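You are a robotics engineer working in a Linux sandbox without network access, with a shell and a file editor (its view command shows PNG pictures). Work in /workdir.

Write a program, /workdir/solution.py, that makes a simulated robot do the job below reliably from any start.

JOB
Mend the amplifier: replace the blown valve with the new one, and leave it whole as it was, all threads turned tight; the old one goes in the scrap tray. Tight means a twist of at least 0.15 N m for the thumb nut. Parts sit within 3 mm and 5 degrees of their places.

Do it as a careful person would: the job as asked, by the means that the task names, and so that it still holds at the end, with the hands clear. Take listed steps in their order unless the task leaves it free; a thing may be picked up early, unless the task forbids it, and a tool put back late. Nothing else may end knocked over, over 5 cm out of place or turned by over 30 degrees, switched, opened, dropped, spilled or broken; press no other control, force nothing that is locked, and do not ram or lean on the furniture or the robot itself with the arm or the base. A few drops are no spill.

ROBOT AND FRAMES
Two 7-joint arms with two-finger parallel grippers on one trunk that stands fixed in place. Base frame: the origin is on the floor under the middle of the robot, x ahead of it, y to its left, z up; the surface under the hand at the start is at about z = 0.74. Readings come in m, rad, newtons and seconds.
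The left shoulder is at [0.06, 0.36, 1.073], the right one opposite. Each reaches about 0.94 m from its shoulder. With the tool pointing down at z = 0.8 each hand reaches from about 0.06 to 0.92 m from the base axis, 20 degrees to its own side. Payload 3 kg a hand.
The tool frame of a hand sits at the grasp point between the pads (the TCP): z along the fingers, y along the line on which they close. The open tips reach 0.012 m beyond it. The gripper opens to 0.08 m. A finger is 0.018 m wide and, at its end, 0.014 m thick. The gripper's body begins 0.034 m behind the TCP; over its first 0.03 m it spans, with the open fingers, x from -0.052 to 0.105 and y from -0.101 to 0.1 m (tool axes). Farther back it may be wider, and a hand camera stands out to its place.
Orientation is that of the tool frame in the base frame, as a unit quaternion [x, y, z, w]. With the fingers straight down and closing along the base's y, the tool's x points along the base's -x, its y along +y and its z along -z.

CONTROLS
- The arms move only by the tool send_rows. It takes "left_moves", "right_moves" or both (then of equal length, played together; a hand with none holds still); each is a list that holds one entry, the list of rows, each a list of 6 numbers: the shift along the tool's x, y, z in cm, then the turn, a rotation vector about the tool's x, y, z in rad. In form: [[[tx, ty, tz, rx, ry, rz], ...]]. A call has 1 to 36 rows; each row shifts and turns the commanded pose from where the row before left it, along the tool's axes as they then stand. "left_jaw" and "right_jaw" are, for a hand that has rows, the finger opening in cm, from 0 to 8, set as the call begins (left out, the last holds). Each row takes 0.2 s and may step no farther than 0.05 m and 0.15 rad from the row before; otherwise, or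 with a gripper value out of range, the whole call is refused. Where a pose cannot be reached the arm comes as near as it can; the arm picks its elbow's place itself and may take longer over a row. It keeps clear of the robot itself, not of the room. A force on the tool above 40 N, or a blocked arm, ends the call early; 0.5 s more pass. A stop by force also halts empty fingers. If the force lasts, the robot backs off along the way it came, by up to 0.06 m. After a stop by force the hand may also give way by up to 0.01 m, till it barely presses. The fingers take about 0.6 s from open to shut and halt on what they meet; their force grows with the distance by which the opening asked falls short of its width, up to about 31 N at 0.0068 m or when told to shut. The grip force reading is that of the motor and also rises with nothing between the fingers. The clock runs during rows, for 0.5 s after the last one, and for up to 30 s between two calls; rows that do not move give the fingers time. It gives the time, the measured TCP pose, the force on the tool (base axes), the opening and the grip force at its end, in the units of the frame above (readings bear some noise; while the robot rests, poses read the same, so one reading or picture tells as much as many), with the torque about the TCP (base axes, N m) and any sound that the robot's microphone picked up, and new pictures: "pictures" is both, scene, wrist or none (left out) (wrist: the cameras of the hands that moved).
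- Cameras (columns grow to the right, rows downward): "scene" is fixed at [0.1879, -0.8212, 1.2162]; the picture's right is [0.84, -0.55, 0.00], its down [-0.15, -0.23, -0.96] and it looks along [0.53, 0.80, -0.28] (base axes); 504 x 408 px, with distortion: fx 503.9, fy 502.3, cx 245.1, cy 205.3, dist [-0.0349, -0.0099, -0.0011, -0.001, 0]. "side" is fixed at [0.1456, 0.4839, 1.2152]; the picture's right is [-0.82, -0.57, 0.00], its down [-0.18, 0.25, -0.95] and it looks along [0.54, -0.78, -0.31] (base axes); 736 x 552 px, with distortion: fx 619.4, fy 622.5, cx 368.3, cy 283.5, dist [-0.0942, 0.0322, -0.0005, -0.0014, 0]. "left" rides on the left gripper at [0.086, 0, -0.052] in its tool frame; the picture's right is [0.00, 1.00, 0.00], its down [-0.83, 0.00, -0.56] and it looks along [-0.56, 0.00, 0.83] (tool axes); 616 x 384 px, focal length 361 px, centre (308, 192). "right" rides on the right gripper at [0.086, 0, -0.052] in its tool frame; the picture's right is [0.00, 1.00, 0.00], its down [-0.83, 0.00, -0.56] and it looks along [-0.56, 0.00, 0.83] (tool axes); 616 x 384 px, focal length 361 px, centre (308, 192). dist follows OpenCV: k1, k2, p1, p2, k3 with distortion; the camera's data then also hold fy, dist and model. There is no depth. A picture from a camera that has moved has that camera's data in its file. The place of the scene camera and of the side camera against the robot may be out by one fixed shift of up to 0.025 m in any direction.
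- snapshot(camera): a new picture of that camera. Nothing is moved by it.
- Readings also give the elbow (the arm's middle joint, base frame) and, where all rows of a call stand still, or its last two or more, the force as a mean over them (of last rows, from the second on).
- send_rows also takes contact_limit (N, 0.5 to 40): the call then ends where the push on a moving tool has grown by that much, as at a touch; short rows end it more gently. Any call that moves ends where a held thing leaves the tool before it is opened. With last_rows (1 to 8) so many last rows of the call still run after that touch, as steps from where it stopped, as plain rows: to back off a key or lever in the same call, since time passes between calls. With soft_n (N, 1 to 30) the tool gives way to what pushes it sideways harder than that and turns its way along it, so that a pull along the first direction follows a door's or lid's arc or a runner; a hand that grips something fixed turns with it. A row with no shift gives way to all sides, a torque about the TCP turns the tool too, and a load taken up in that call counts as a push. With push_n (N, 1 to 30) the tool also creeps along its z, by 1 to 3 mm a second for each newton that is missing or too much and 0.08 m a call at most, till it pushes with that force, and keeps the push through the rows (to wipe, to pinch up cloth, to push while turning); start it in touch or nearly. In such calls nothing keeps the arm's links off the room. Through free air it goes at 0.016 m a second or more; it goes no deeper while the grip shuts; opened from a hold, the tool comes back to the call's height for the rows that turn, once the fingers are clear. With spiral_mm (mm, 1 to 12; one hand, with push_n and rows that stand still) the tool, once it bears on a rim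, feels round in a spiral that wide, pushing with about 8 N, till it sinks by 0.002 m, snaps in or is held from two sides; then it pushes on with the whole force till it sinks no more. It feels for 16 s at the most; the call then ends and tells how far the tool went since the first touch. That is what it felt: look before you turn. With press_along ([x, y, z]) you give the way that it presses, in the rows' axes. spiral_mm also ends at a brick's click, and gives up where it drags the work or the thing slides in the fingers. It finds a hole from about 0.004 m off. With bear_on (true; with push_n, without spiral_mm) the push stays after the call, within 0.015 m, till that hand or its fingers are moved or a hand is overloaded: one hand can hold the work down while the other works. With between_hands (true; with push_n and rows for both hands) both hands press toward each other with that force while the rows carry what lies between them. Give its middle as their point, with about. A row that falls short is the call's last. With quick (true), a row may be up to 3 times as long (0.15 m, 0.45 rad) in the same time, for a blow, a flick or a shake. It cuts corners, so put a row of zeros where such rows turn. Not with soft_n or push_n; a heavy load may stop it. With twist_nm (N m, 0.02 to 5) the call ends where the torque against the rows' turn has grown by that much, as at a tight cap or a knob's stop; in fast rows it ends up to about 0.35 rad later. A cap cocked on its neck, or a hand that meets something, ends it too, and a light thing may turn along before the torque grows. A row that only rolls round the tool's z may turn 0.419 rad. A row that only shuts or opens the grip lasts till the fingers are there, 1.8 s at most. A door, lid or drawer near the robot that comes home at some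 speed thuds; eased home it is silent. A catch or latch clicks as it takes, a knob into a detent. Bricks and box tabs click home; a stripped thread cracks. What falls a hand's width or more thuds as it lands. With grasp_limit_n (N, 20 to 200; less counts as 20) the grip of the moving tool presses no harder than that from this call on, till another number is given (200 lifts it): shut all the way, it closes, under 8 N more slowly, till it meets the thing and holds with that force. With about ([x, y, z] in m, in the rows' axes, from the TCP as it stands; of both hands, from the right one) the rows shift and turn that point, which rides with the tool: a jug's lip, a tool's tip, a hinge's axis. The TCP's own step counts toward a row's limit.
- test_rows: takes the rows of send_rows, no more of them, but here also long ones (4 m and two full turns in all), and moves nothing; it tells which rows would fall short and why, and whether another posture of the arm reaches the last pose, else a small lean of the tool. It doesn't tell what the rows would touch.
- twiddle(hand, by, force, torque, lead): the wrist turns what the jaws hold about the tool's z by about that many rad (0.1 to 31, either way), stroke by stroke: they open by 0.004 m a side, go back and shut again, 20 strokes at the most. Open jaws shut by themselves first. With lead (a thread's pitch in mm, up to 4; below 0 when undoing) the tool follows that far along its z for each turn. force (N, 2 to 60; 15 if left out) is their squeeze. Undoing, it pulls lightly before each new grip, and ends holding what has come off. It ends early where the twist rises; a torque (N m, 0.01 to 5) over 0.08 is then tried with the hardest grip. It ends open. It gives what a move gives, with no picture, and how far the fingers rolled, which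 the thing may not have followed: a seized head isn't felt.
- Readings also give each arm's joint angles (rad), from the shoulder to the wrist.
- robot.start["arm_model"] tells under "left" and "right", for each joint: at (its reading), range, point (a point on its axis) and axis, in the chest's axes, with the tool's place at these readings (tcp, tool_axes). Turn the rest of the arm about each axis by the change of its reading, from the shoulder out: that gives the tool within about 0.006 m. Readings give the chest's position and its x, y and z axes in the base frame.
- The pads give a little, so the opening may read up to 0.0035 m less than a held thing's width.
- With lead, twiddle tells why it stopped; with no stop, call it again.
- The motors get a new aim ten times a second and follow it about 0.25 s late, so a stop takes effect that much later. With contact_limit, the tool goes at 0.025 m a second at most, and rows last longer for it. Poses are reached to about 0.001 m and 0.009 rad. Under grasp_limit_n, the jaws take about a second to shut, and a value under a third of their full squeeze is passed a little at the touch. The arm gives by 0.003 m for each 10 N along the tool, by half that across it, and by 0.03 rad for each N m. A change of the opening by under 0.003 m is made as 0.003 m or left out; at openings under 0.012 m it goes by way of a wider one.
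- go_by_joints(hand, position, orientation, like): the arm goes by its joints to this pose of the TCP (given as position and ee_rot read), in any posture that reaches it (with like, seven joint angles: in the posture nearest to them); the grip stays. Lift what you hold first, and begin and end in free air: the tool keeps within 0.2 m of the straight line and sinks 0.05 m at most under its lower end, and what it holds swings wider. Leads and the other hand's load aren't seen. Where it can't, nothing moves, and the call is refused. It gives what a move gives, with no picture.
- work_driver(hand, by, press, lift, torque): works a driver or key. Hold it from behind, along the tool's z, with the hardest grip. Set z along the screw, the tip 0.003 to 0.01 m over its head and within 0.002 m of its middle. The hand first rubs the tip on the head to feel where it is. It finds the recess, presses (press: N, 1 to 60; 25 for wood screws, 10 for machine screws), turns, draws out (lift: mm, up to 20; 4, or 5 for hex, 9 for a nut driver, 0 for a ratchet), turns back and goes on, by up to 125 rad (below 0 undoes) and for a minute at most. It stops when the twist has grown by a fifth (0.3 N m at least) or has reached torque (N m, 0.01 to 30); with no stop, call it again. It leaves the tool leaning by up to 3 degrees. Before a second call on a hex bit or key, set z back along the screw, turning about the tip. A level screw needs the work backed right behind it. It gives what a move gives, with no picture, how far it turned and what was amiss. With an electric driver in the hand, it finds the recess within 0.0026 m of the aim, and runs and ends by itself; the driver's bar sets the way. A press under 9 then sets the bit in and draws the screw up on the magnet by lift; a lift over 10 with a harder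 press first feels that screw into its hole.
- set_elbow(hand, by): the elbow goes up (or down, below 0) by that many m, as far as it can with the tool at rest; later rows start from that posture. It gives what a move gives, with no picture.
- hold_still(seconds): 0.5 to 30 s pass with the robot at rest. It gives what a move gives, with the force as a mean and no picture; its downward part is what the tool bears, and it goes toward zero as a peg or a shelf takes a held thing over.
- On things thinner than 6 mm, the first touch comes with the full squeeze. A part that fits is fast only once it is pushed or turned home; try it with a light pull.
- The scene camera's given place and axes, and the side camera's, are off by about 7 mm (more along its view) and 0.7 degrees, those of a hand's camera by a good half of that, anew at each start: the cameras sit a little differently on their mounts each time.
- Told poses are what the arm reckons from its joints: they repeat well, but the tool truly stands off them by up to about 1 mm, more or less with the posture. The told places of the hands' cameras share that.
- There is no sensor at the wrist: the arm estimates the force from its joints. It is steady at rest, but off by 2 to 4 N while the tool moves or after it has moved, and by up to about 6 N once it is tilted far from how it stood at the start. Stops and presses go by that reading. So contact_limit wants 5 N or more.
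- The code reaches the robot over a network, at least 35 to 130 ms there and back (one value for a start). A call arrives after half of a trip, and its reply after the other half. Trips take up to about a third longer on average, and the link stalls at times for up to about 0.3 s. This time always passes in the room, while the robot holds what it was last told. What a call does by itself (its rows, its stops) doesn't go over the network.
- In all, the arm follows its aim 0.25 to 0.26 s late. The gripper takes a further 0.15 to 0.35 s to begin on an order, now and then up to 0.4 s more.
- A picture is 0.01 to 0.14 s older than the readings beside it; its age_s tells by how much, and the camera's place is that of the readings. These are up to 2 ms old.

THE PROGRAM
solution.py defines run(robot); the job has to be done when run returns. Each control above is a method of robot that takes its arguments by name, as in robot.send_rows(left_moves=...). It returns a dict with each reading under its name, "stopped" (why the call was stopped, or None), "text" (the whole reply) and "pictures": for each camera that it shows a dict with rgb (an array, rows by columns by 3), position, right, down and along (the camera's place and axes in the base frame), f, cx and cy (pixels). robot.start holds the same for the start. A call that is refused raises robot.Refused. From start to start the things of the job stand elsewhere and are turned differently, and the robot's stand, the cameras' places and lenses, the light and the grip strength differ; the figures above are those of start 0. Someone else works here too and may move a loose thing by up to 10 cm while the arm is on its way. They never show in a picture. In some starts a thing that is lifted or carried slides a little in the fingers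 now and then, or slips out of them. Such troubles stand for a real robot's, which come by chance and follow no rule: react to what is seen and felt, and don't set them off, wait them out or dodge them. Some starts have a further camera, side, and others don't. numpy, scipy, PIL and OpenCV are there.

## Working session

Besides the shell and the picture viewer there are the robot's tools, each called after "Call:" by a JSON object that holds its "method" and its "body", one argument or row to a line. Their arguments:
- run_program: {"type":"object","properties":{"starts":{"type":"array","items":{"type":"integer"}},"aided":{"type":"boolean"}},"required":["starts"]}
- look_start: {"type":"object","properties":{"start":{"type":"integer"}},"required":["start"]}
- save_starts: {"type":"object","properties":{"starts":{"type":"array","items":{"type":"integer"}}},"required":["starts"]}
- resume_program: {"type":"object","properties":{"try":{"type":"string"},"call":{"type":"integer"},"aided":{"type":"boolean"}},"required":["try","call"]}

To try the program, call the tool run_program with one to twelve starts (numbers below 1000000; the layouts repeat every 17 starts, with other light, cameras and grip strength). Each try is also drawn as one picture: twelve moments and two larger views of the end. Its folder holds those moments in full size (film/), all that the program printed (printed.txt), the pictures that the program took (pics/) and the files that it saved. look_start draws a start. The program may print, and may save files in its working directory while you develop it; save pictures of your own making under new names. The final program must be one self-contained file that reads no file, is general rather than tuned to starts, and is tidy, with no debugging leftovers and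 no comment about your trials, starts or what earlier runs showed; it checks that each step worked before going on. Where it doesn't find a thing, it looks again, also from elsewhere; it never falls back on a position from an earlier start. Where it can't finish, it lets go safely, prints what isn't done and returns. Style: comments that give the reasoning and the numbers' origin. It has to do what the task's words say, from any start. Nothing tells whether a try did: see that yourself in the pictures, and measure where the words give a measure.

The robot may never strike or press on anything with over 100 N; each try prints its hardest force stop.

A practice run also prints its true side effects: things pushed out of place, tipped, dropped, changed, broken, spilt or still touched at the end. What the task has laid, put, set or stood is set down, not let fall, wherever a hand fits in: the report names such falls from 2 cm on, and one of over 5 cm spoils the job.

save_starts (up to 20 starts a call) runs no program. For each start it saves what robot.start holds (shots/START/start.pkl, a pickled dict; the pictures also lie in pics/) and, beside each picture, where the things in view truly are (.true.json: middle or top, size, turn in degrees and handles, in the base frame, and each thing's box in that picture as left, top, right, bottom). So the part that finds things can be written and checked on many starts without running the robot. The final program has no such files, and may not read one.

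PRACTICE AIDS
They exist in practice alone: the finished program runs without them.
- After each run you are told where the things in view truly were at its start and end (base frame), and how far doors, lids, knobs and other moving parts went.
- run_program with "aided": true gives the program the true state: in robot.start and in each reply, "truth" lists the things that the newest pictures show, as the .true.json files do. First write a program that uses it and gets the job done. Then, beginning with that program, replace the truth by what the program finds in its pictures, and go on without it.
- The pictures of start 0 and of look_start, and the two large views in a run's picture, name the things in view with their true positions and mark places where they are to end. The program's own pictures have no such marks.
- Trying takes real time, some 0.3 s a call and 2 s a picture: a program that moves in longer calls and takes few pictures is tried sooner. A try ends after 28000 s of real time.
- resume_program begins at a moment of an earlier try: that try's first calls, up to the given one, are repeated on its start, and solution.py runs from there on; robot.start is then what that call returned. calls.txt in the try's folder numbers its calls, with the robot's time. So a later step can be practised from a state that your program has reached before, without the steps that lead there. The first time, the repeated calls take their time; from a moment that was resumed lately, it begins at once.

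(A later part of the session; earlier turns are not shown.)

Call:
{"method": "run_program", "body": {
  "starts": [1,2,3,4,5,6,7,8,9,10,11,12],
  "aided": true
}}

```text
start 1: the program ran to its end; ended at 25 s after 28 calls; force stops 0; side effects: wj cage is still touched; wj amp nut is still touched; picture: runs/012_start1/film.png
truly, at the start (base frame, m): valve retainer middle [0.656, 0.005, 0.884], turned -90.0 degrees; valve cage middle [0.656, 0.005, 0.864], turned -90.0 degrees; valve middle [0.656, 0.05, 0.837], turned -90.0 degrees; valve middle [0.544, -0.095, 0.794], turned -90.0 degrees; thumb nut middle [0.656, 0.005, 0.895], turned -90.0 degrees; thumb nut middle [0.656, 0.106, 0.922], turned -90.0 degrees; thumb nut middle [0.656, -0.096, 0.922], turned -90.0 degrees; blown valve middle [0.656, -0.04, 0.837], turned -90.0 degrees; scrap top [0.511, 0.093, 0.744], turned -105.0 degrees; diffuser block middle [0.693, -0.28, 0.793], turned -95.0 degrees; diffuser block middle [0.617, -0.283, 0.781], turned -91.0 degrees; diffuser block middle [0.541, -0.283, 0.781], turned -96.0 degrees; diffuser block middle [0.769, -0.28, 0.793], turned -92.0 degrees; red plug middle [0.554, 0.406, 0.746], turned 90.0 degrees; diffuser block middle [0.538, -0.36, 0.769], turned -87.0 degrees
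truly, at the end (base frame, m): valve retainer middle [0.656, 0.005, 0.884], turned -90.0 degrees; valve cage middle [0.656, 0.005, 0.864], turned -90.0 degrees; valve middle [0.656, 0.05, 0.837], turned -90.0 degrees; valve middle [0.544, -0.095, 0.794], turned -90.0 degrees; thumb nut middle [0.656, 0.005, 0.895], turned -90.0 degrees; thumb nut middle [0.656, 0.106, 0.922], turned -90.0 degrees; thumb nut middle [0.656, -0.096, 0.922], turned -90.0 degrees; blown valve middle [0.656, -0.04, 0.837], turned -90.0 degrees; scrap top [0.511, 0.093, 0.744], turned -105.0 degrees; valve holder middle [0.544, -0.095, 0.751], turned -90.0 degrees; diffuser block middle [0.541, -0.283, 0.781], turned -96.0 degrees; valve amplifier middle [0.693, 0.005, 0.832], turned -90.0 degrees; diffuser block middle [0.617, -0.283, 0.781], turned -91.0 degrees; scrap tray middle [0.511, 0.093, 0.757], turned -105.0 degrees; diffuser block middle [0.465, -0.285, 0.757], turned -90.0 degrees; diffuser block middle [0.693, -0.28, 0.793], turned -95.0 degrees
 'yaw': -84.0, 'tilt': 0, 'foot_top_z': [0.74, 0.774]}, {'name': 'diffuser block', 'centre': [0.538, -0.51, 0.769], 'size': [0.038, 0.038, 0.058], 'yaw': -94.0, 'tilt': 0, 'foot_top_z': [0.74, 0.798]}], 'pictures': {}}
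t=11.7 left go[0.6069, 0.005, 1.0664] p=[0.6071, 0.0054, 1.0663] yaw=-0.002 q7=0.651 F=[0.1, 0.1, 0.9] T=[-0.07, 0.04, -0.07] o=0.0799 g=0.1 
t=13.3 left go[0.6341, -0.0512, 1.0829] p=[0.6343, -0.0502, 1.0828] yaw=1.208 q7=1.881 F=[0.0, -0.3, 1.0] T=[-0.05, 0.11, -0.03] o=0.0799 g=0.0 
t=15.6 left go[0.6341, 0.0612, 1.0829] p=[0.6345, 0.061, 1.0834] yaw=-1.205 q7=-0.618 F=[0.9, -0.5, 0.9] T=[0.1, 0.06, 0.04] o=0.0799 g=0.1 
t=17.3 left go[0.6463, 0.005, 1.0085] p=[0.6468, 0.0053, 1.0078] yaw=0.004 q7=0.667 F=[0.4, 0.0, 1.5] T=[0.07, 0.0, -0.05] o=0.0799 g=0.1 
t=18.5 left go[0.574, -0.095, 1.0] p=[0.5745, -0.0942, 0.9996] yaw=0.004 q7=0.86 F=[0.1, 0.8, 0.7] T=[-0.18, -0.06, 0.03] o=0.0799 g=0.1 
     valve [0.656, 0.05, 0.837] -90.0 0 [0.791, 0.884]
     valve [0.544, -0.095, 0.794] -90.0 0 [0.748, 0.84]
     valve holder [0.544, -0.095, 0.751] -90.0 0 [0.74, 0.762]
     scrap tray [0.511, 0.093, 0.757] -105.0 0 [0.74, 0.775]
t=19.7 left go[0.514, -0.095, 0.92] p=[0.5137, -0.0948, 0.9203] yaw=0.002 q7=0.948 F=[-0.1, -0.1, 1.4] T=[-0.18, 0.03, -0.03] o=0.0799 g=0.0 
     valve [0.656, 0.05, 0.837] -90.0 0 [0.791, 0.884]
     valve [0.544, -0.095, 0.794] -90.0 0 [0.748, 0.84]
     valve holder [0.544, -0.095, 0.751] -90.0 0 [0.74, 0.762]
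     scrap tray [0.511, 0.093, 0.757] -105.0 0 [0.74, 0.775]
t=20.7 left go[0.544, -0.095, 0.993] p=[0.5447, -0.0953, 0.9923] yaw=0.002 q7=0.883 F=[-0.3, -0.4, -0.1] T=[0.01, -0.06, 0.02] o=0.0799 g=0.1 
t=22.2 left go[0.544, -0.095, 0.993] p=[0.544, -0.0954, 0.9927] yaw=-1.578 q7=-0.595 F=[-0.3, -0.6, 1.3] T=[-0.05, -0.12, 0.0] o=0.05 g=0.1 
t=23.4 left go[0.544, -0.095, 0.883] p=[0.5435, -0.0962, 0.8831] yaw=-1.571 q7=-0.522 F=[-0.4, -0.1, 0.8] T=[-0.02, 0.01, -0.11] o=0.05 g=0.0 
     valve [0.656, 0.05, 0.837] -90.0 0 [0.791, 0.884]
     valve [0.544, -0.095, 0.794] -90.0 0 [0.748, 0.84]
     valve holder [0.544, -0.095, 0.751] -90.0 0 [0.74, 0.762]
     scrap tray [0.511, 0.093, 0.757] -105.0 0 [0.74, 0.775]
t=24.6 left go[0.544, -0.095, 0.823] p=[0.5439, -0.0957, 0.8793] yaw=-1.569 q7=-0.513 F=[-1.2, 2.8, 2.8] T=[-0.07, -0.24, 0.13] o=0.05 g=0.0 stopped in row 2 (left hand): the force on the tool changed by as much as was asked; the commanded pose now lies on the row's line, as far along as the tool got

start 2: the program ran to its end; ended at 41 s after 45 calls; force stops 0; side effects: none; picture: runs/012_start2/film.png
truly, at the start (base frame, m): valve retainer middle [0.706, 0.055, 0.884], turned -90.0 degrees; valve cage middle [0.706, 0.055, 0.864], turned -90.0 degrees; valve middle [0.706, 0.1, 0.837], turned -90.0 degrees; valve middle [0.577, -0.085, 0.794], turned -67.0 degrees; thumb nut middle [0.706, 0.055, 0.895], turned -90.0 degrees; thumb nut middle [0.706, 0.156, 0.922], turned -90.0 degrees; thumb nut middle [0.706, -0.046, 0.922], turned -90.0 degrees; blown valve middle [0.706, 0.01, 0.837], turned -90.0 degrees; scrap top [0.563, 0.09, 0.744], turned -117.0 degrees; diffuser block middle [0.591, -0.233, 0.781], turned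 -96.0 degrees; diffuser block middle [0.667, -0.233, 0.781], turned -91.0 degrees; valve holder middle [0.577, -0.085, 0.751], turned -67.0 degrees; diffuser block middle [0.515, -0.235, 0.757], turned -90.0 degrees; diffuser block middle [0.743, -0.23, 0.793], turned -95.0 degrees; diffuser block middle [0.588, -0.31, 0.769], turned -87.0 degrees; diffuser block middle [0.515, -0.31, 0.757], turned -84.0 degrees
truly, at the end (base frame, m): valve retainer middle [0.706, 0.055, 0.884], turned -90.0 degrees; valve cage middle [0.706, 0.055, 0.864], turned -90.0 degrees; valve middle [0.706, 0.1, 0.837], turned -90.0 degrees; valve middle [0.578, -0.085, 0.794], turned -68.0 degrees; thumb nut middle [0.706, 0.055, 0.895], turned -90.0 degrees; thumb nut middle [0.706, 0.156, 0.922], turned -90.0 degrees; thumb nut middle [0.706, -0.046, 0.922], turned -90.0 degrees; blown valve middle [0.706, 0.01, 0.837], turned -90.0 degrees; valve holder middle [0.577, -0.085, 0.751], turned -67.0 degrees; diffuser block middle [0.591, -0.233, 0.781], turned -96.0 degrees; diffuser block middle [0.667, -0.233, 0.781], turned -91.0 degrees; diffuser block middle [0.515, -0.235, 0.757], turned -90.0 degrees; scrap tray middle [0.563, 0.09, 0.757], turned -117.0 degrees; diffuser block middle [0.743, -0.23, 0.793], turned -95.0 degrees; valve amplifier middle [0.743, 0.055, 0.832], turned -90.0 degrees; diffuser block middle [0.588, -0.31, 0.769], turned -87.0 degrees
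751] -67.0 0 [0.74, 0.762]
     scrap tray [0.563, 0.09, 0.757] -117.0 0 [0.74, 0.775]
t=26.2 left go[0.577, -0.085, 0.823] p=[0.5771, -0.085, 0.8229] yaw=-1.568 q7=-0.579 F=[0.5, -0.4, 1.9] T=[0.1, 0.09, 0.06] o=0.0499 g=0.1 
t=27.7 left jaw0 p=[0.5772, -0.0849, 0.8229] yaw=-1.565 q7=-0.579 F=[0.3, -0.6, 2.0] T=[0.13, 0.1, 0.06] o=0.0277 g=31.5 
   REL valve [0.577, -0.085, 0.794] [-0.0001 -0.0002  0.0289] -67.0 0
   REL valve holder [0.577, -0.085, 0.751] [-0.0002 -0.0001  0.0719] -67.0 0
t=29.6 left go[0.577, -0.085, 0.843] p=[0.5765, -0.0851, 0.8426] yaw=-1.565 q7=-0.588 F=[0.4, -0.8, -2.2] T=[0.1, 0.01, -0.07] o=0.0278 g=31.1 
   REL valve [0.577, -0.085, 0.814] [0.0001 0.0006 0.0286] -67.0 0
   REL valve holder [0.577, -0.085, 0.751] [0.0001 0.0008 0.0916] -67.0 0
t=31.4 left go[0.577, -0.085, 1.033] p=[0.5765, -0.0845, 1.0327] yaw=-1.574 q7=-0.688 F=[0.0, -0.5, -1.0] T=[0.0, 0.01, 0.01] o=0.0278 g=31.1 
   REL valve [0.576, -0.085, 1.004] [-0.0004 -0.0005  0.0287] -68.0 0
   REL valve holder [0.577, -0.085, 0.751] [0.0003 0.0005 0.2817] -67.0 0
t=33.1 left go[0.706, 0.055, 1.04] p=[0.7064, 0.0547, 1.0395] yaw=-1.576 q7=-0.979 F=[-0.7, -1.0, -0.5] T=[0.07, -0.02, -0.03] o=0.0278 g=31.4 
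   REL valve [0.707, 0.054, 1.011] [-0.0006  0.0006  0.0285] -68.0 1
   REL valve holder [0.577, -0.085, 0.751] [-0.1396 -0.1286  0.2889] -67.0 0
t=34.9 left go[0.577, -0.085, 1.033] p=[0.5767, -0.0844, 1.0329] yaw=-1.574 q7=-0.681 F=[-0.5, -1.6, 0.6] T=[0.16, 0.03, 0.05] o=0.0278 g=31.0 
   REL valve [0.577, -0.085, 1.004] [-0.0006  0.0003  0.0289] -68.0 0
   REL valve holder [0.577, -0.085, 0.751] [-2.000e-04 -1.000e-04  2.819e-01] -67.0 0
t=36.6 left go[0.577, -0.085, 0.853] p=[0.5768, -0.085, 0.8528] yaw=-1.565 q7=-0.595 F=[0.3, 0.0, 1.8] T=[-0.01, 0.08, 0.03] o=0.0278 g=31.3 
   REL valve [0.577, -0.085, 0.824] [0.0001 0.0002 0.0288] -67.0 0
   REL valve holder [0.577, -0.085, 0.751] [0.0003 0.0002 0.1018] -67.0 0
t=39.0 left go[0.577, -0.085, 0.823] p=[0.5775, -0.0849, 0.8231] yaw=-1.574 q7=-0.592 F=[0.4, -0.7, 2.1] T=[0.04, -0.02, 0.12] o=0.0278 g=31.1 
t=40.2 left jaw0.05 p=[0.5774, -0.0849, 0.8232] yaw=-1.574 q7=-0.592 F=[0.3, -0.7, 2.4] T=[0.03, -0.02, 0.12] o=0.0498 g=0.0 
t=41.2 left go[0.577, -0.085, 0.903] p=[0.5766, -0.0847, 0.9031] yaw=-1.574 q7=-0.628 F=[0.1, -0.3, 0.8] T=[0.05, 0.01, 0.06] o=0.0498 g=0.0 
   REL valve [0.578, -0.085, 0.794] [-0.0003  0.0014  0.1091] -68.0 0
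   REL valve holder [0.577, -0.085, 0.751] [-0.0003  0.0004  0.1521] -67.0 0

start 3: the program ran to its end; ended at 44 s after 45 calls; force stops 0; side effects: none; picture: runs/012_start3/film.png
truly, at the start (base frame, m): valve retainer middle [0.756, -0.145, 0.884], turned -90.0 degrees; valve cage middle [0.756, -0.145, 0.864], turned -90.0 degrees; valve middle [0.756, -0.1, 0.837], turned -90.0 degrees; valve middle [0.611, -0.35, 0.794], turned -82.0 degrees; thumb nut middle [0.756, -0.145, 0.895], turned -90.0 degrees; thumb nut middle [0.756, -0.044, 0.922], turned -90.0 degrees; thumb nut middle [0.756, -0.246, 0.922], turned -90.0 degrees; blown valve middle [0.756, -0.19, 0.837], turned -90.0 degrees; scrap top [0.621, -0.216, 0.744], turned -20.0 degrees; red plug middle [0.654, 0.256, 0.746], turned 90.0 degrees; red plug middle [0.654, 0.294, 0.746], turned 90.0 degrees; diffuser block middle [0.641, -0.433, 0.781], turned -96.0 degrees; valve holder middle [0.611, -0.35, 0.751], turned -82.0 degrees; red patch lead middle [0.753, 0.275, 0.743]; diffuser block middle [0.565, -0.435, 0.757], turned -90.0 degrees; orange plug middle [0.654, 0.328, 0.746], turned 90.0 degrees
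truly, at the end (base frame, m): valve retainer middle [0.756, -0.145, 0.884], turned -90.0 degrees; valve cage middle [0.756, -0.145, 0.864], turned -90.0 degrees; valve middle [0.756, -0.1, 0.837], turned -90.0 degrees; valve middle [0.611, -0.35, 0.794], turned -75.0 degrees; thumb nut middle [0.756, -0.145, 0.895], turned -90.0 degrees; thumb nut middle [0.756, -0.044, 0.922], turned -90.0 degrees; thumb nut middle [0.756, -0.246, 0.922], turned -90.0 degrees; blown valve middle [0.756, -0.19, 0.837], turned -90.0 degrees; scrap top [0.621, -0.216, 0.744], turned -20.0 degrees; diffuser block middle [0.641, -0.433, 0.781], turned -96.0 degrees; valve holder middle [0.611, -0.35, 0.751], turned -82.0 degrees; diffuser block middle [0.565, -0.435, 0.757], turned -90.0 degrees; diffuser block middle [0.717, -0.433, 0.781], turned -91.0 degrees; scrap tray middle [0.621, -0.216, 0.757], turned -20.0 degrees; diffuser block middle [0.638, -0.51, 0.769], turned -87.0 degrees; diffuser block middle [0.565, -0.51, 0.757], turned -84.0 degrees
611, -0.35, 0.751] -82.0 0 [0.74, 0.762]
     scrap tray [0.621, -0.216, 0.757] -20.0 0 [0.74, 0.775]
t=27.9 right go[0.611, -0.35, 0.823] p=[0.6117, -0.3501, 0.8226] yaw=1.574 q7=-1.442 F=[-0.6, -0.5, 1.3] T=[0.11, -0.35, 0.18] o=0.0499 g=0.2 
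t=30.0 right jaw0 p=[0.6117, -0.3502, 0.8227] yaw=1.568 q7=-1.436 F=[-0.8, 0.0, 1.5] T=[0.07, -0.33, 0.17] o=0.0278 g=38.8 
   REL valve [0.612, -0.35, 0.794] [-0.0003 -0.0003  0.0287] -82.0 1
   REL valve holder [0.611, -0.35, 0.751] [-0.0004  0.0007  0.0717] -82.0 0
t=31.7 right go[0.611, -0.35, 0.843] p=[0.6116, -0.35, 0.8434] yaw=1.568 q7=-1.449 F=[-1.5, -0.4, -1.7] T=[-0.07, -0.39, 0.01] o=0.0278 g=38.9 
   REL valve [0.611, -0.35, 0.815] [-0.0001  0.0006  0.0284] -82.0 1
   REL valve holder [0.611, -0.35, 0.751] [-0.0003  0.0006  0.0924] -82.0 0
t=33.4 right go[0.611, -0.35, 1.033] p=[0.6103, -0.3499, 1.0337] yaw=1.568 q7=-1.539 F=[-1.4, -1.0, -0.3] T=[0.2, -0.27, 0.09] o=0.0273 g=38.6 
   REL valve [0.61, -0.351, 1.005] [0.0011 0.0003 0.0287] -75.0 0
   REL valve holder [0.611, -0.35, 0.751] [-0.0003 -0.0011  0.2827] -82.0 0
t=35.5 right go[0.756, -0.145, 1.04] p=[0.7554, -0.1461, 1.0406] yaw=1.568 q7=-1.176 F=[-1.1, -1.9, 0.3] T=[0.17, -0.19, 0.14] o=0.0273 g=39.0 
   REL valve [0.755, -0.146, 1.012] [-0.0001  0.0005  0.0286] -75.0 0
   REL valve holder [0.611, -0.35, 0.751] [0.2043 0.1446 0.2892] -82.0 0
t=37.5 right go[0.611, -0.35, 1.033] p=[0.611, -0.3501, 1.0331] yaw=1.568 q7=-1.541 F=[0.6, 1.0, 0.0] T=[0.02, -0.11, 0.08] o=0.0273 g=38.5 
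   REL valve [0.611, -0.351, 1.004] [0.0009 0.0001 0.0291] -75.0 0
   REL valve holder [0.611, -0.35, 0.751] [0.0003 0.0012 0.2821] -82.0 0
t=39.2 right go[0.611, -0.35, 0.853] p=[0.6113, -0.3491, 0.8529] yaw=1.576 q7=-1.464 F=[-1.2, -0.9, 1.7] T=[0.06, -0.36, 0.02] o=0.0273 g=38.9 
   REL valve [0.611, -0.35, 0.824] [0.001  0.0003 0.0289] -74.0 0
   REL valve holder [0.611, -0.35, 0.751] [0.0012 0.0003 0.1019] -82.0 0
t=41.4 right go[0.611, -0.35, 0.823] p=[0.6112, -0.3491, 0.8237] yaw=1.568 q7=-1.438 F=[-0.6, -0.9, 1.1] T=[0.03, -0.22, 0.24] o=0.0273 g=38.7 
t=42.6 right jaw0.05 p=[0.6114, -0.3491, 0.8239] yaw=1.568 q7=-1.438 F=[-0.5, -0.9, 1.3] T=[0.05, -0.22, 0.27] o=0.0502 g=0.1 
t=43.6 right go[0.611, -0.35, 0.903] p=[0.6107, -0.3497, 0.9036] yaw=1.568 q7=-1.485 F=[-1.6, 0.0, -0.9] T=[-0.09, -0.31, 0.06] o=0.0502 g=0.0 
   REL valve [0.611, -0.35, 0.794] [ 0.0005 -0.0005  0.1096] -75.0 0
   REL valve holder [0.611, -0.35, 0.751] [ 0.0005 -0.0005  0.1526] -82.0 0

start 4: the program ran to its end; ended at 26 s after 28 calls; force stops 0; side effects: wj cage is still touched; picture: runs/012_start4/film.png
truly, at the start (base frame, m): valve retainer middle [0.706, -0.195, 0.884], turned -90.0 degrees; valve cage middle [0.706, -0.195, 0.864], turned -90.0 degrees; valve middle [0.706, -0.15, 0.837], turned -90.0 degrees; valve middle [0.589, -0.272, 0.794], turned -118.0 degrees; thumb nut middle [0.706, -0.195, 0.895], turned -90.0 degrees; thumb nut middle [0.706, -0.094, 0.922], turned -90.0 degrees; thumb nut middle [0.706, -0.296, 0.922], turned -90.0 degrees; blown valve middle [0.706, -0.24, 0.837], turned -90.0 degrees; scrap top [0.57, -0.048, 0.744], turned -100.0 degrees; diffuser block middle [0.591, -0.483, 0.781], turned -96.0 degrees
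truly, at the end (base frame, m): valve retainer middle [0.706, -0.195, 0.884], turned -90.0 degrees; valve cage middle [0.706, -0.195, 0.864], turned -90.0 degrees; valve middle [0.706, -0.15, 0.837], turned -90.0 degrees; valve middle [0.589, -0.272, 0.794], turned -118.0 degrees; thumb nut middle [0.706, -0.094, 0.922], turned -90.0 degrees; thumb nut middle [0.706, -0.296, 0.922], turned -90.0 degrees; blown valve middle [0.706, -0.24, 0.837], turned -90.0 degrees; scrap top [0.57, -0.048, 0.744], turned -100.0 degrees; valve holder middle [0.589, -0.272, 0.751], turned -118.0 degrees; valve amplifier middle [0.743, -0.195, 0.832], turned -90.0 degrees; diffuser block middle [0.591, -0.483, 0.781], turned -96.0 degrees; diffuser block middle [0.667, -0.483, 0.781], turned -91.0 degrees; diffuser block middle [0.515, -0.485, 0.757], turned -90.0 degrees; scrap tray middle [0.57, -0.048, 0.757], turned -100.0 degrees; diffuser block middle [0.743, -0.48, 0.793], turned -95.0 degrees; diffuser block middle [0.588, -0.56, 0.769], turned -87.0 degrees
4, 0.837], 'size': [0.032, 0.032, 0.092], 'yaw': -90.0, 'tilt': 0, 'foot_top_z': [0.791, 0.884]}, {'name': 'scrap', 'top': [0.57, -0.048, 0.744], 'size': [0.104, 0.124], 'yaw': -100.0}], 'pictures': {}}
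t=10.6 right go[0.6569, -0.195, 1.0664] p=[0.6576, -0.1956, 1.0668] yaw=0.002 q7=0.29 F=[-1.2, 0.8, 1.4] T=[-0.27, -0.14, -0.01] o=0.0799 g=0.0 
t=12.3 right go[0.6841, -0.2512, 1.0829] p=[0.6838, -0.2518, 1.0834] yaw=1.198 q7=-0.993 F=[-0.2, 1.1, -0.7] T=[-0.13, 0.01, 0.13] o=0.0799 g=0.0 
t=14.8 right go[0.6841, -0.1388, 1.0829] p=[0.6848, -0.1393, 1.0825] yaw=-1.208 q7=1.555 F=[1.7, 1.5, 0.8] T=[-0.28, 0.18, 0.06] o=0.0799 g=0.1 
t=16.7 right go[0.6963, -0.195, 1.0085] p=[0.6966, -0.1948, 1.009] yaw=0.004 q7=0.291 F=[0.4, 0.5, 0.4] T=[-0.14, 0.19, -0.02] o=0.0799 g=0.1 
t=18.8 right go[0.619, -0.272, 1.0] p=[0.6197, -0.271, 0.9993] yaw=0.002 q7=0.171 F=[0.7, 0.9, -0.5] T=[-0.31, 0.07, -0.12] o=0.0799 g=0.1 
     valve [0.706, -0.15, 0.837] -90.0 0 [0.791, 0.884]
     valve [0.589, -0.272, 0.794] -118.0 0 [0.748, 0.84]
     valve holder [0.589, -0.272, 0.751] -118.0 0 [0.74, 0.762]
     scrap tray [0.57, -0.048, 0.757] -100.0 0 [0.74, 0.775]
t=20.9 right go[0.559, -0.272, 0.92] p=[0.5583, -0.272, 0.9197] yaw=0.002 q7=0.182 F=[0.3, -0.2, 1.6] T=[-0.03, 0.09, 0.13] o=0.0799 g=0.0 
     valve [0.706, -0.15, 0.837] -90.0 0 [0.791, 0.884]
     valve [0.589, -0.272, 0.794] -118.0 0 [0.748, 0.84]
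     valve holder [0.589, -0.272, 0.751] -118.0 0 [0.74, 0.762]
     scrap tray [0.57, -0.048, 0.757] -100.0 0 [0.74, 0.775]
t=22.1 right go[0.589, -0.272, 0.993] p=[0.5892, -0.2724, 0.9935] yaw=0.002 q7=0.166 F=[0.8, -0.2, 0.4] T=[0.0, 0.16, -0.04] o=0.0799 g=0.0 
t=23.7 right go[0.589, -0.272, 0.993] p=[0.5891, -0.2721, 0.9928] yaw=1.571 q7=-1.393 F=[-0.1, 0.5, 1.5] T=[-0.1, 0.02, 0.08] o=0.05 g=0.1 
t=24.9 right go[0.589, -0.272, 0.883] p=[0.5886, -0.2722, 0.8836] yaw=1.568 q7=-1.358 F=[0.9, 2.0, 0.8] T=[-0.29, 0.12, 0.01] o=0.05 g=0.1 
     valve [0.706, -0.15, 0.837] -90.0 0 [0.791, 0.884]
     valve [0.589, -0.272, 0.794] -118.0 0 [0.748, 0.84]
     valve holder [0.589, -0.272, 0.751] -118.0 0 [0.74, 0.762]
     scrap tray [0.57, -0.048, 0.757] -100.0 0 [0.74, 0.775]
t=26.3 right go[0.589, -0.272, 0.823] p=[0.5894, -0.2719, 0.8787] yaw=1.565 q7=-1.354 F=[0.8, 0.6, 1.9] T=[-0.13, 0.04, -0.02] o=0.05 g=0.0 stopped in row 2 (right hand): the force on the tool changed by as much as was asked; the commanded pose now lies on the row's line, as far along as the tool got

start 5: the program ran to its end; ended at 25 s after 28 calls; force stops 0; side effects: wj cage is still touched; picture: runs/012_start5/film.png
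truly, at the start (base frame, m): valve retainer middle [0.656, 0.005, 0.884], turned -90.0 degrees; valve cage middle [0.656, 0.005, 0.864], turned -90.0 degrees; valve middle [0.656, 0.05, 0.837], turned -90.0 degrees; valve middle [0.631, -0.196, 0.794], turned -113.0 degrees; thumb nut middle [0.656, 0.005, 0.895], turned -90.0 degrees; thumb nut middle [0.656, 0.106, 0.922], turned -90.0 degrees; thumb nut middle [0.656, -0.096, 0.922], turned -90.0 degrees; blown valve middle [0.656, -0.04, 0.837], turned -90.0 degrees; scrap top [0.497, 0.06, 0.744], turned -94.0 degrees; diffuser block middle [0.541, -0.283, 0.781], turned -96.0 degrees; diffuser block middle [0.617, -0.283, 0.781], turned -91.0 degrees; diffuser block middle [0.693, -0.28, 0.793], turned -95.0 degrees; diffuser block middle [0.538, -0.36, 0.769], turned -87.0 degrees; diffuser block middle [0.465, -0.285, 0.757], turned -90.0 degrees; diffuser block middle [0.465, -0.36, 0.757], turned -84.0 degrees; diffuser block middle [0.538, -0.435, 0.757], turned -95.0 degrees
truly, at the end (base frame, m): valve retainer middle [0.656, 0.005, 0.884], turned -90.0 degrees; valve cage middle [0.656, 0.005, 0.864], turned -90.0 degrees; valve middle [0.656, 0.05, 0.837], turned -90.0 degrees; valve middle [0.631, -0.196, 0.794], turned -113.0 degrees; thumb nut middle [0.656, 0.005, 0.895], turned -90.0 degrees; thumb nut middle [0.656, 0.106, 0.922], turned -90.0 degrees; thumb nut middle [0.656, -0.096, 0.922], turned -90.0 degrees; blown valve middle [0.656, -0.04, 0.837], turned -90.0 degrees; scrap top [0.497, 0.06, 0.744], turned -94.0 degrees; valve holder middle [0.631, -0.196, 0.751], turned -113.0 degrees; diffuser block middle [0.617, -0.283, 0.781], turned -91.0 degrees; diffuser block middle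 [0.693, -0.28, 0.793], turned -95.0 degrees; diffuser block middle [0.541, -0.283, 0.781], turned -96.0 degrees; diffuser block middle [0.769, -0.28, 0.793], turned -92.0 degrees; diffuser block middle [0.538, -0.36, 0.769], turned -87.0 degrees; diffuser block middle [0.465, -0.285, 0.757], turned -90.0 degrees
, 'size': [0.038, 0.038, 0.034], 'yaw': -85.0, 'tilt': 0, 'foot_top_z': [0.74, 0.774]}, {'name': 'diffuser block', 'centre': [0.465, -0.36, 0.757], 'size': [0.038, 0.038, 0.034], 'yaw': -84.0, 'tilt': 0, 'foot_top_z': [0.74, 0.774]}, {'name': 'diffuser block', 'centre': [0.538, -0.51, 0.769], 'size': [0.038, 0.038, 0.058], 'yaw': -94.0, 'tilt': 0, 'foot_top_z': [0.74, 0.798]}], 'pictures': {}}
t=9.5 left go[0.6069, 0.005, 1.0664] p=[0.6069, 0.0042, 1.0662] yaw=-0.000 q7=0.651 F=[-1.2, -0.6, -0.4] T=[0.15, -0.19, 0.12] o=0.08 g=0.0 
t=11.2 left go[0.6341, -0.0512, 1.0829] p=[0.6339, -0.0515, 1.0835] yaw=1.203 q7=1.874 F=[-1.0, 0.9, -0.3] T=[-0.03, -0.03, 0.05] o=0.08 g=0.1 
t=13.5 left go[0.6341, 0.0612, 1.0829] p=[0.6334, 0.0612, 1.0823] yaw=-1.204 q7=-0.621 F=[-0.1, -0.7, -1.0] T=[0.14, -0.07, 0.08] o=0.08 g=0.0 
t=15.2 left go[0.6463, 0.005, 1.0085] p=[0.6472, 0.0055, 1.0082] yaw=0.008 q7=0.663 F=[-0.2, 1.0, -0.9] T=[-0.1, 0.11, 0.03] o=0.08 g=0.0 
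t=17.2 left go[0.661, -0.196, 1.0] p=[0.6569, -0.1642, 0.9997] yaw=0.002 q7=0.778 F=[-0.7, 0.4, -0.5] T=[-0.04, 0.16, 0.08] o=0.08 g=0.1 
     valve [0.656, 0.05, 0.837] -90.0 0 [0.791, 0.884]
     valve [0.631, -0.196, 0.794] -113.0 0 [0.748, 0.84]
     valve holder [0.631, -0.196, 0.751] -113.0 0 [0.74, 0.762]
t=18.6 left go[0.601, -0.196, 0.92] p=[0.601, -0.1946, 0.9209] yaw=-0.006 q7=0.927 F=[-1.1, 1.1, 0.0] T=[0.03, -0.12, 0.15] o=0.08 g=0.0 
     valve [0.656, 0.05, 0.837] -90.0 0 [0.791, 0.884]
     valve [0.631, -0.196, 0.794] -113.0 0 [0.748, 0.84]
     valve holder [0.631, -0.196, 0.751] -113.0 0 [0.74, 0.762]
t=20.1 left go[0.631, -0.196, 0.993] p=[0.6299, -0.1957, 0.9928] yaw=0.000 q7=0.827 F=[-1.0, 0.3, -0.9] T=[-0.08, -0.11, 0.1] o=0.08 g=0.1 
t=21.9 left go[0.631, -0.196, 0.993] p=[0.6303, -0.1955, 0.9931] yaw=-1.572 q7=-0.789 F=[-1.0, 1.4, -0.8] T=[-0.05, -0.14, -0.02] o=0.0499 g=0.0 
t=23.1 left go[0.631, -0.196, 0.883] p=[0.6312, -0.1964, 0.8836] yaw=-1.568 q7=-0.792 F=[-0.6, 1.1, -0.5] T=[0.02, -0.06, 0.2] o=0.0499 g=0.1 
     valve [0.656, 0.05, 0.837] -90.0 0 [0.791, 0.884]
     valve [0.631, -0.196, 0.794] -113.0 0 [0.748, 0.84]
     valve holder [0.631, -0.196, 0.751] -113.0 0 [0.74, 0.762]
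t=25.1 left go[0.631, -0.196, 0.823] p=[0.631, -0.1966, 0.8644] yaw=-1.565 q7=-0.785 F=[-0.7, -0.5, 1.6] T=[0.08, -0.01, 0.3] o=0.0499 g=0.1 stopped in row 4 (left hand): the force on the tool changed by as much as was asked; the commanded pose now lies on the row's line, as far along as the tool got

start 6: the program ran to its end; ended at 41 s after 45 calls; force stops 0; side effects: none; picture: runs/012_start6/film.png
truly, at the start (base frame, m): valve retainer middle [0.656, 0.005, 0.884], turned -90.0 degrees; valve cage middle [0.656, 0.005, 0.864], turned -90.0 degrees; valve middle [0.656, 0.05, 0.837], turned -90.0 degrees; valve middle [0.514, -0.093, 0.794], turned -69.0 degrees; thumb nut middle [0.656, 0.005, 0.895], turned -90.0 degrees; thumb nut middle [0.656, 0.106, 0.922], turned -90.0 degrees; thumb nut middle [0.656, -0.096, 0.922], turned -90.0 degrees; blown valve middle [0.656, -0.04, 0.837], turned -90.0 degrees; scrap top [0.498, 0.108, 0.744], turned -94.0 degrees; diffuser block middle [0.541, -0.283, 0.781], turned -96.0 degrees; diffuser block middle [0.617, -0.283, 0.781], turned -91.0 degrees; diffuser block middle [0.693, -0.28, 0.793], turned -95.0 degrees; valve holder middle [0.514, -0.093, 0.751], turned -69.0 degrees; diffuser block middle [0.465, -0.285, 0.757], turned -90.0 degrees; diffuser block middle [0.538, -0.36, 0.769], turned -87.0 degrees
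truly, at the end (base frame, m): valve retainer middle [0.656, 0.005, 0.884], turned -90.0 degrees; valve cage middle [0.656, 0.005, 0.864], turned -90.0 degrees; valve middle [0.656, 0.05, 0.837], turned -90.0 degrees; valve middle [0.514, -0.093, 0.794], turned -69.0 degrees; thumb nut middle [0.656, 0.005, 0.895], turned -90.0 degrees; thumb nut middle [0.656, 0.106, 0.922], turned -90.0 degrees; thumb nut middle [0.656, -0.096, 0.922], turned -90.0 degrees; blown valve middle [0.656, -0.04, 0.837], turned -90.0 degrees; scrap top [0.498, 0.108, 0.744], turned -94.0 degrees; valve holder middle [0.514, -0.093, 0.751], turned -69.0 degrees; diffuser block middle [0.541, -0.283, 0.781], turned -96.0 degrees; valve amplifier middle [0.693, 0.005, 0.832], turned -90.0 degrees; diffuser block middle [0.465, -0.285, 0.757], turned -90.0 degrees; diffuser block middle [0.617, -0.283, 0.781], turned -91.0 degrees; scrap tray middle [0.498, 0.108, 0.757], turned -94.0 degrees; diffuser block middle [0.693, -0.28, 0.793], turned -95.0 degrees
  scrap tray [0.498, 0.108, 0.757] -94.0 0 [0.74, 0.775]
t=25.8 left go[0.514, -0.093, 0.823] p=[0.514, -0.0938, 0.8229] yaw=-1.572 q7=-0.475 F=[-0.3, -1.4, 1.2] T=[0.2, -0.03, 0.13] o=0.0501 g=0.0 
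t=27.8 left jaw0 p=[0.5142, -0.0936, 0.8231] yaw=-1.572 q7=-0.475 F=[-0.4, -2.4, 0.4] T=[0.27, -0.04, 0.03] o=0.0274 g=39.3 
   REL valve [0.514, -0.093, 0.794] [ 0.0006 -0.0002  0.0291] -69.0 1
   REL valve holder [0.514, -0.093, 0.751] [ 0.0007 -0.0001  0.0721] -69.0 0
t=29.6 left go[0.514, -0.093, 0.843] p=[0.5149, -0.0925, 0.8428] yaw=-1.572 q7=-0.49 F=[-0.9, -1.9, -1.3] T=[0.28, -0.32, -0.35] o=0.0277 g=38.9 
   REL valve [0.515, -0.092, 0.814] [0.0005 0.0001 0.0288] -69.0 1
   REL valve holder [0.514, -0.093, 0.751] [-0.0004 -0.0008  0.0918] -69.0 0
t=31.3 left go[0.514, -0.093, 1.033] p=[0.5135, -0.0927, 1.0338] yaw=-1.564 q7=-0.613 F=[-0.4, -0.2, -1.9] T=[0.19, -0.3, -0.27] o=0.0277 g=38.9 
   REL valve [0.513, -0.092, 1.005] [ 0.0008 -0.0005  0.0288] -69.0 0
   REL valve holder [0.514, -0.093, 0.751] [0.0005 0.0005 0.2828] -69.0 0
t=33.0 left go[0.656, 0.005, 1.04] p=[0.6559, 0.005, 1.0406] yaw=-1.568 q7=-0.848 F=[-0.4, -0.6, 0.1] T=[0.12, -0.09, -0.15] o=0.0277 g=39.2 
   REL valve [0.656, 0.006, 1.012] [0.001  0.0001 0.0286] -69.0 0
   REL valve holder [0.514, -0.093, 0.751] [-0.098  -0.1426  0.2893] -69.0 0
t=34.8 left go[0.514, -0.093, 1.033] p=[0.514, -0.0927, 1.033] yaw=-1.572 q7=-0.616 F=[-0.8, -1.0, 0.0] T=[0.15, -0.21, -0.16] o=0.0277 g=38.5 
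   REL valve [0.513, -0.092, 1.004] [ 0.0008 -0.001   0.029 ] -69.0 1
   REL valve holder [0.514, -0.093, 0.751] [ 0.0005 -0.      0.282 ] -69.0 0
t=36.5 left go[0.514, -0.093, 0.853] p=[0.514, -0.0934, 0.8532] yaw=-1.574 q7=-0.489 F=[-0.3, -1.6, 1.1] T=[0.19, -0.11, 0.05] o=0.0277 g=38.6 
   REL valve [0.513, -0.093, 0.824] [ 0.0005 -0.001   0.0292] -69.0 0
   REL valve holder [0.514, -0.093, 0.751] [ 0.0007 -0.      0.1022] -69.0 0
t=38.8 left go[0.514, -0.093, 0.823] p=[0.5141, -0.0933, 0.8232] yaw=-1.574 q7=-0.468 F=[-0.1, -0.7, 1.2] T=[0.19, -0.16, 0.09] o=0.0277 g=38.8 
t=39.8 left jaw0.05 p=[0.5142, -0.093, 0.8228] yaw=-1.568 q7=-0.459 F=[-0.8, -1.0, 0.6] T=[0.15, -0.24, -0.02] o=0.0496 g=0.1 
t=40.8 left go[0.514, -0.093, 0.903] p=[0.5136, -0.0929, 0.9018] yaw=-1.568 q7=-0.517 F=[-1.7, -1.0, -0.8] T=[0.22, -0.33, -0.2] o=0.0496 g=0.1 
   REL valve [0.514, -0.093, 0.794] [-1.000e-04  1.000e-04  1.078e-01] -69.0 0
   REL valve holder [0.514, -0.093, 0.751] [-1.000e-04 -0.000e+00  1.508e-01] -69.0 0

start 7: the program ran to its end; ended at 46 s after 45 calls; force stops 0; side effects: none; picture: runs/012_start7/film.png
truly, at the start (base frame, m): valve retainer middle [0.656, -0.145, 0.884], turned -90.0 degrees; valve cage middle [0.656, -0.145, 0.864], turned -90.0 degrees; valve middle [0.656, -0.1, 0.837], turned -90.0 degrees; valve middle [0.511, -0.285, 0.794], turned -80.0 degrees; thumb nut middle [0.656, -0.145, 0.895], turned -90.0 degrees; thumb nut middle [0.656, -0.044, 0.922], turned -90.0 degrees; thumb nut middle [0.656, -0.246, 0.922], turned -90.0 degrees; blown valve middle [0.656, -0.19, 0.837], turned -90.0 degrees; scrap top [0.516, 0.008, 0.744], turned -97.0 degrees; diffuser block middle [0.541, -0.433, 0.781], turned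 -96.0 degrees; diffuser block middle [0.465, -0.435, 0.757], turned -90.0 degrees; scrap tray middle [0.516, 0.008, 0.757], turned -97.0 degrees; red patch lead middle [0.653, 0.275, 0.743]; diffuser block middle [0.617, -0.433, 0.781], turned -91.0 degrees; valve holder middle [0.511, -0.285, 0.751], turned -80.0 degrees; valve amplifier middle [0.693, -0.145, 0.832], turned -90.0 degrees
truly, at the end (base frame, m): valve retainer middle [0.656, -0.145, 0.884], turned -90.0 degrees; valve cage middle [0.656, -0.145, 0.864], turned -90.0 degrees; valve middle [0.656, -0.1, 0.837], turned -90.0 degrees; valve middle [0.511, -0.285, 0.794], turned -80.0 degrees; thumb nut middle [0.656, -0.145, 0.895], turned -90.0 degrees; thumb nut middle [0.656, -0.044, 0.922], turned -90.0 degrees; thumb nut middle [0.656, -0.246, 0.922], turned -90.0 degrees; blown valve middle [0.656, -0.19, 0.837], turned -90.0 degrees; scrap top [0.516, 0.008, 0.744], turned -97.0 degrees; valve holder middle [0.511, -0.285, 0.751], turned -80.0 degrees; diffuser block middle [0.541, -0.433, 0.781], turned -96.0 degrees; diffuser block middle [0.465, -0.435, 0.757], turned -90.0 degrees; diffuser block middle [0.617, -0.433, 0.781], turned -91.0 degrees; diffuser block middle [0.693, -0.43, 0.793], turned -95.0 degrees; diffuser block middle [0.538, -0.51, 0.769], turned -87.0 degrees; valve amplifier middle [0.693, -0.145, 0.832], turned -90.0 degrees
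0.748, 0.84]
     valve holder [0.511, -0.285, 0.751] -80.0 0 [0.74, 0.762]
t=30.7 right go[0.511, -0.285, 0.823] p=[0.5107, -0.2847, 0.8226] yaw=1.571 q7=-1.388 F=[-0.2, 0.1, 0.1] T=[-0.08, 0.07, 0.12] o=0.0499 g=0.1 
t=31.9 right jaw0 p=[0.5107, -0.2847, 0.8226] yaw=1.571 q7=-1.389 F=[-0.3, 0.0, 0.1] T=[-0.09, 0.07, 0.12] o=0.0277 g=29.0 
   REL valve [0.511, -0.285, 0.794] [ 0.0003 -0.0002  0.0286] -80.0 0
   REL valve holder [0.511, -0.285, 0.751] [ 0.0003 -0.0001  0.0716] -80.0 0
t=33.9 right go[0.511, -0.285, 0.843] p=[0.5109, -0.2848, 0.8429] yaw=1.571 q7=-1.393 F=[-0.8, 1.0, -0.7] T=[-0.15, 0.04, -0.12] o=0.0277 g=29.3 
   REL valve [0.511, -0.285, 0.814] [ 0.0002 -0.      0.0289] -80.0 0
   REL valve holder [0.511, -0.285, 0.751] [0.0002 0.0002 0.0919] -80.0 0
t=35.6 right go[0.511, -0.285, 1.033] p=[0.5116, -0.285, 1.0324] yaw=1.571 q7=-1.415 F=[-0.2, 0.6, -0.3] T=[-0.2, 0.27, -0.15] o=0.0277 g=28.9 
   REL valve [0.511, -0.285, 1.005] [0.     0.0004 0.0274] -80.0 0
   REL valve holder [0.511, -0.285, 0.751] [ 0.0004 -0.0014  0.2814] -80.0 0
t=37.6 right go[0.656, -0.145, 1.04] p=[0.6567, -0.1449, 1.0401] yaw=1.571 q7=-1.196 F=[-1.0, 2.5, -0.3] T=[-0.4, -0.16, -0.23] o=0.0277 g=29.0 
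   REL valve [0.657, -0.145, 1.011] [ 0.0001 -0.0002  0.0291] -80.0 0
   REL valve holder [0.511, -0.285, 0.751] [0.1397 0.1469 0.2887] -80.0 0
t=39.6 right go[0.511, -0.285, 1.033] p=[0.5112, -0.2854, 1.0325] yaw=1.571 q7=-1.415 F=[0.6, 0.9, 0.1] T=[-0.2, 0.21, -0.07] o=0.0277 g=28.9 
   REL valve [0.511, -0.286, 1.005] [0.0006 0.0003 0.0275] -80.0 0
   REL valve holder [0.511, -0.285, 0.751] [-0.0004  0.001   0.2815] -80.0 0
t=41.4 right go[0.511, -0.285, 0.853] p=[0.5108, -0.2848, 0.8528] yaw=1.568 q7=-1.389 F=[0.1, -0.9, 0.1] T=[0.03, 0.09, 0.05] o=0.0277 g=29.3 
   REL valve [0.511, -0.285, 0.824] [ 0.0001 -0.0002  0.0288] -80.0 0
   REL valve holder [0.511, -0.285, 0.751] [-1.000e-04 -2.000e-04  1.018e-01] -80.0 0
t=43.8 right go[0.511, -0.285, 0.823] p=[0.5108, -0.2849, 0.8237] yaw=1.568 q7=-1.379 F=[-0.7, 1.1, 1.0] T=[-0.13, 0.08, 0.16] o=0.0277 g=28.9 
t=45.0 right jaw0.05 p=[0.5108, -0.2849, 0.8237] yaw=1.568 q7=-1.379 F=[-0.7, 1.1, 1.2] T=[-0.12, 0.08, 0.16] o=0.0499 g=0.1 
t=46.0 right go[0.511, -0.285, 0.903] p=[0.5106, -0.2845, 0.9027] yaw=1.571 q7=-1.4 F=[0.6, -1.4, 0.4] T=[0.16, 0.03, -0.2] o=0.0499 g=0.0 
   REL valve [0.511, -0.285, 0.794] [ 0.0003 -0.0006  0.1087] -80.0 0
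   REL valve holder [0.511, -0.285, 0.751] [ 0.0003 -0.0006  0.1517] -80.0 0

start 8: the program ran to its end; ended at 48 s after 45 calls; force stops 0; side effects: none; picture: runs/012_start8/film.png
truly, at the start (base frame, m): valve retainer middle [0.706, -0.195, 0.884], turned -90.0 degrees; valve cage middle [0.706, -0.195, 0.864], turned -90.0 degrees; valve middle [0.706, -0.15, 0.837], turned -90.0 degrees; valve middle [0.521, -0.322, 0.794], turned -67.0 degrees; thumb nut middle [0.706, -0.195, 0.895], turned -90.0 degrees; thumb nut middle [0.706, -0.094, 0.922], turned -90.0 degrees; thumb nut middle [0.706, -0.296, 0.922], turned -90.0 degrees; blown valve middle [0.706, -0.24, 0.837], turned -90.0 degrees; scrap top [0.549, -0.118, 0.744], turned -73.0 degrees; diffuser block middle [0.591, -0.483, 0.781], turned -96.0 degrees; diffuser block middle [0.515, -0.485, 0.757], turned -90.0 degrees; diffuser block middle [0.515, -0.56, 0.757], turned -84.0 degrees; valve holder middle [0.521, -0.322, 0.751], turned -67.0 degrees; diffuser block middle [0.588, -0.56, 0.769], turned -87.0 degrees; red plug middle [0.604, 0.206, 0.746], turned 90.0 degrees; red patch lead middle [0.703, 0.225, 0.743]
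truly, at the end (base frame, m): valve retainer middle [0.706, -0.195, 0.884], turned -90.0 degrees; valve cage middle [0.706, -0.195, 0.864], turned -90.0 degrees; valve middle [0.706, -0.15, 0.837], turned -90.0 degrees; valve middle [0.521, -0.322, 0.794], turned -68.0 degrees; thumb nut middle [0.706, -0.195, 0.895], turned -90.0 degrees; thumb nut middle [0.706, -0.094, 0.922], turned -90.0 degrees; thumb nut middle [0.706, -0.296, 0.922], turned -90.0 degrees; blown valve middle [0.706, -0.24, 0.837], turned -90.0 degrees; scrap top [0.549, -0.118, 0.744], turned -73.0 degrees; valve holder middle [0.521, -0.322, 0.751], turned -67.0 degrees; diffuser block middle [0.591, -0.483, 0.781], turned -96.0 degrees; diffuser block middle [0.515, -0.485, 0.757], turned -90.0 degrees; diffuser block middle [0.667, -0.483, 0.781], turned -91.0 degrees; scrap tray middle [0.549, -0.118, 0.757], turned -73.0 degrees; diffuser block middle [0.515, -0.56, 0.757], turned -84.0 degrees; diffuser block middle [0.588, -0.56, 0.769], turned -87.0 degrees
.521, -0.322, 0.751] -67.0 0 [0.74, 0.762]
     scrap tray [0.549, -0.118, 0.757] -73.0 0 [0.74, 0.775]
t=32.5 right go[0.521, -0.322, 0.823] p=[0.522, -0.322, 0.8225] yaw=1.565 q7=-1.445 F=[0.2, 2.8, 0.6] T=[-0.38, -0.02, 0.0] o=0.05 g=0.0 
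t=34.2 right jaw0 p=[0.5216, -0.3222, 0.8225] yaw=1.576 q7=-1.454 F=[1.7, 1.3, -0.7] T=[-0.24, 0.07, -0.05] o=0.0279 g=33.0 
   REL valve [0.521, -0.323, 0.794] [0.0009 0.0006 0.0285] -67.0 1
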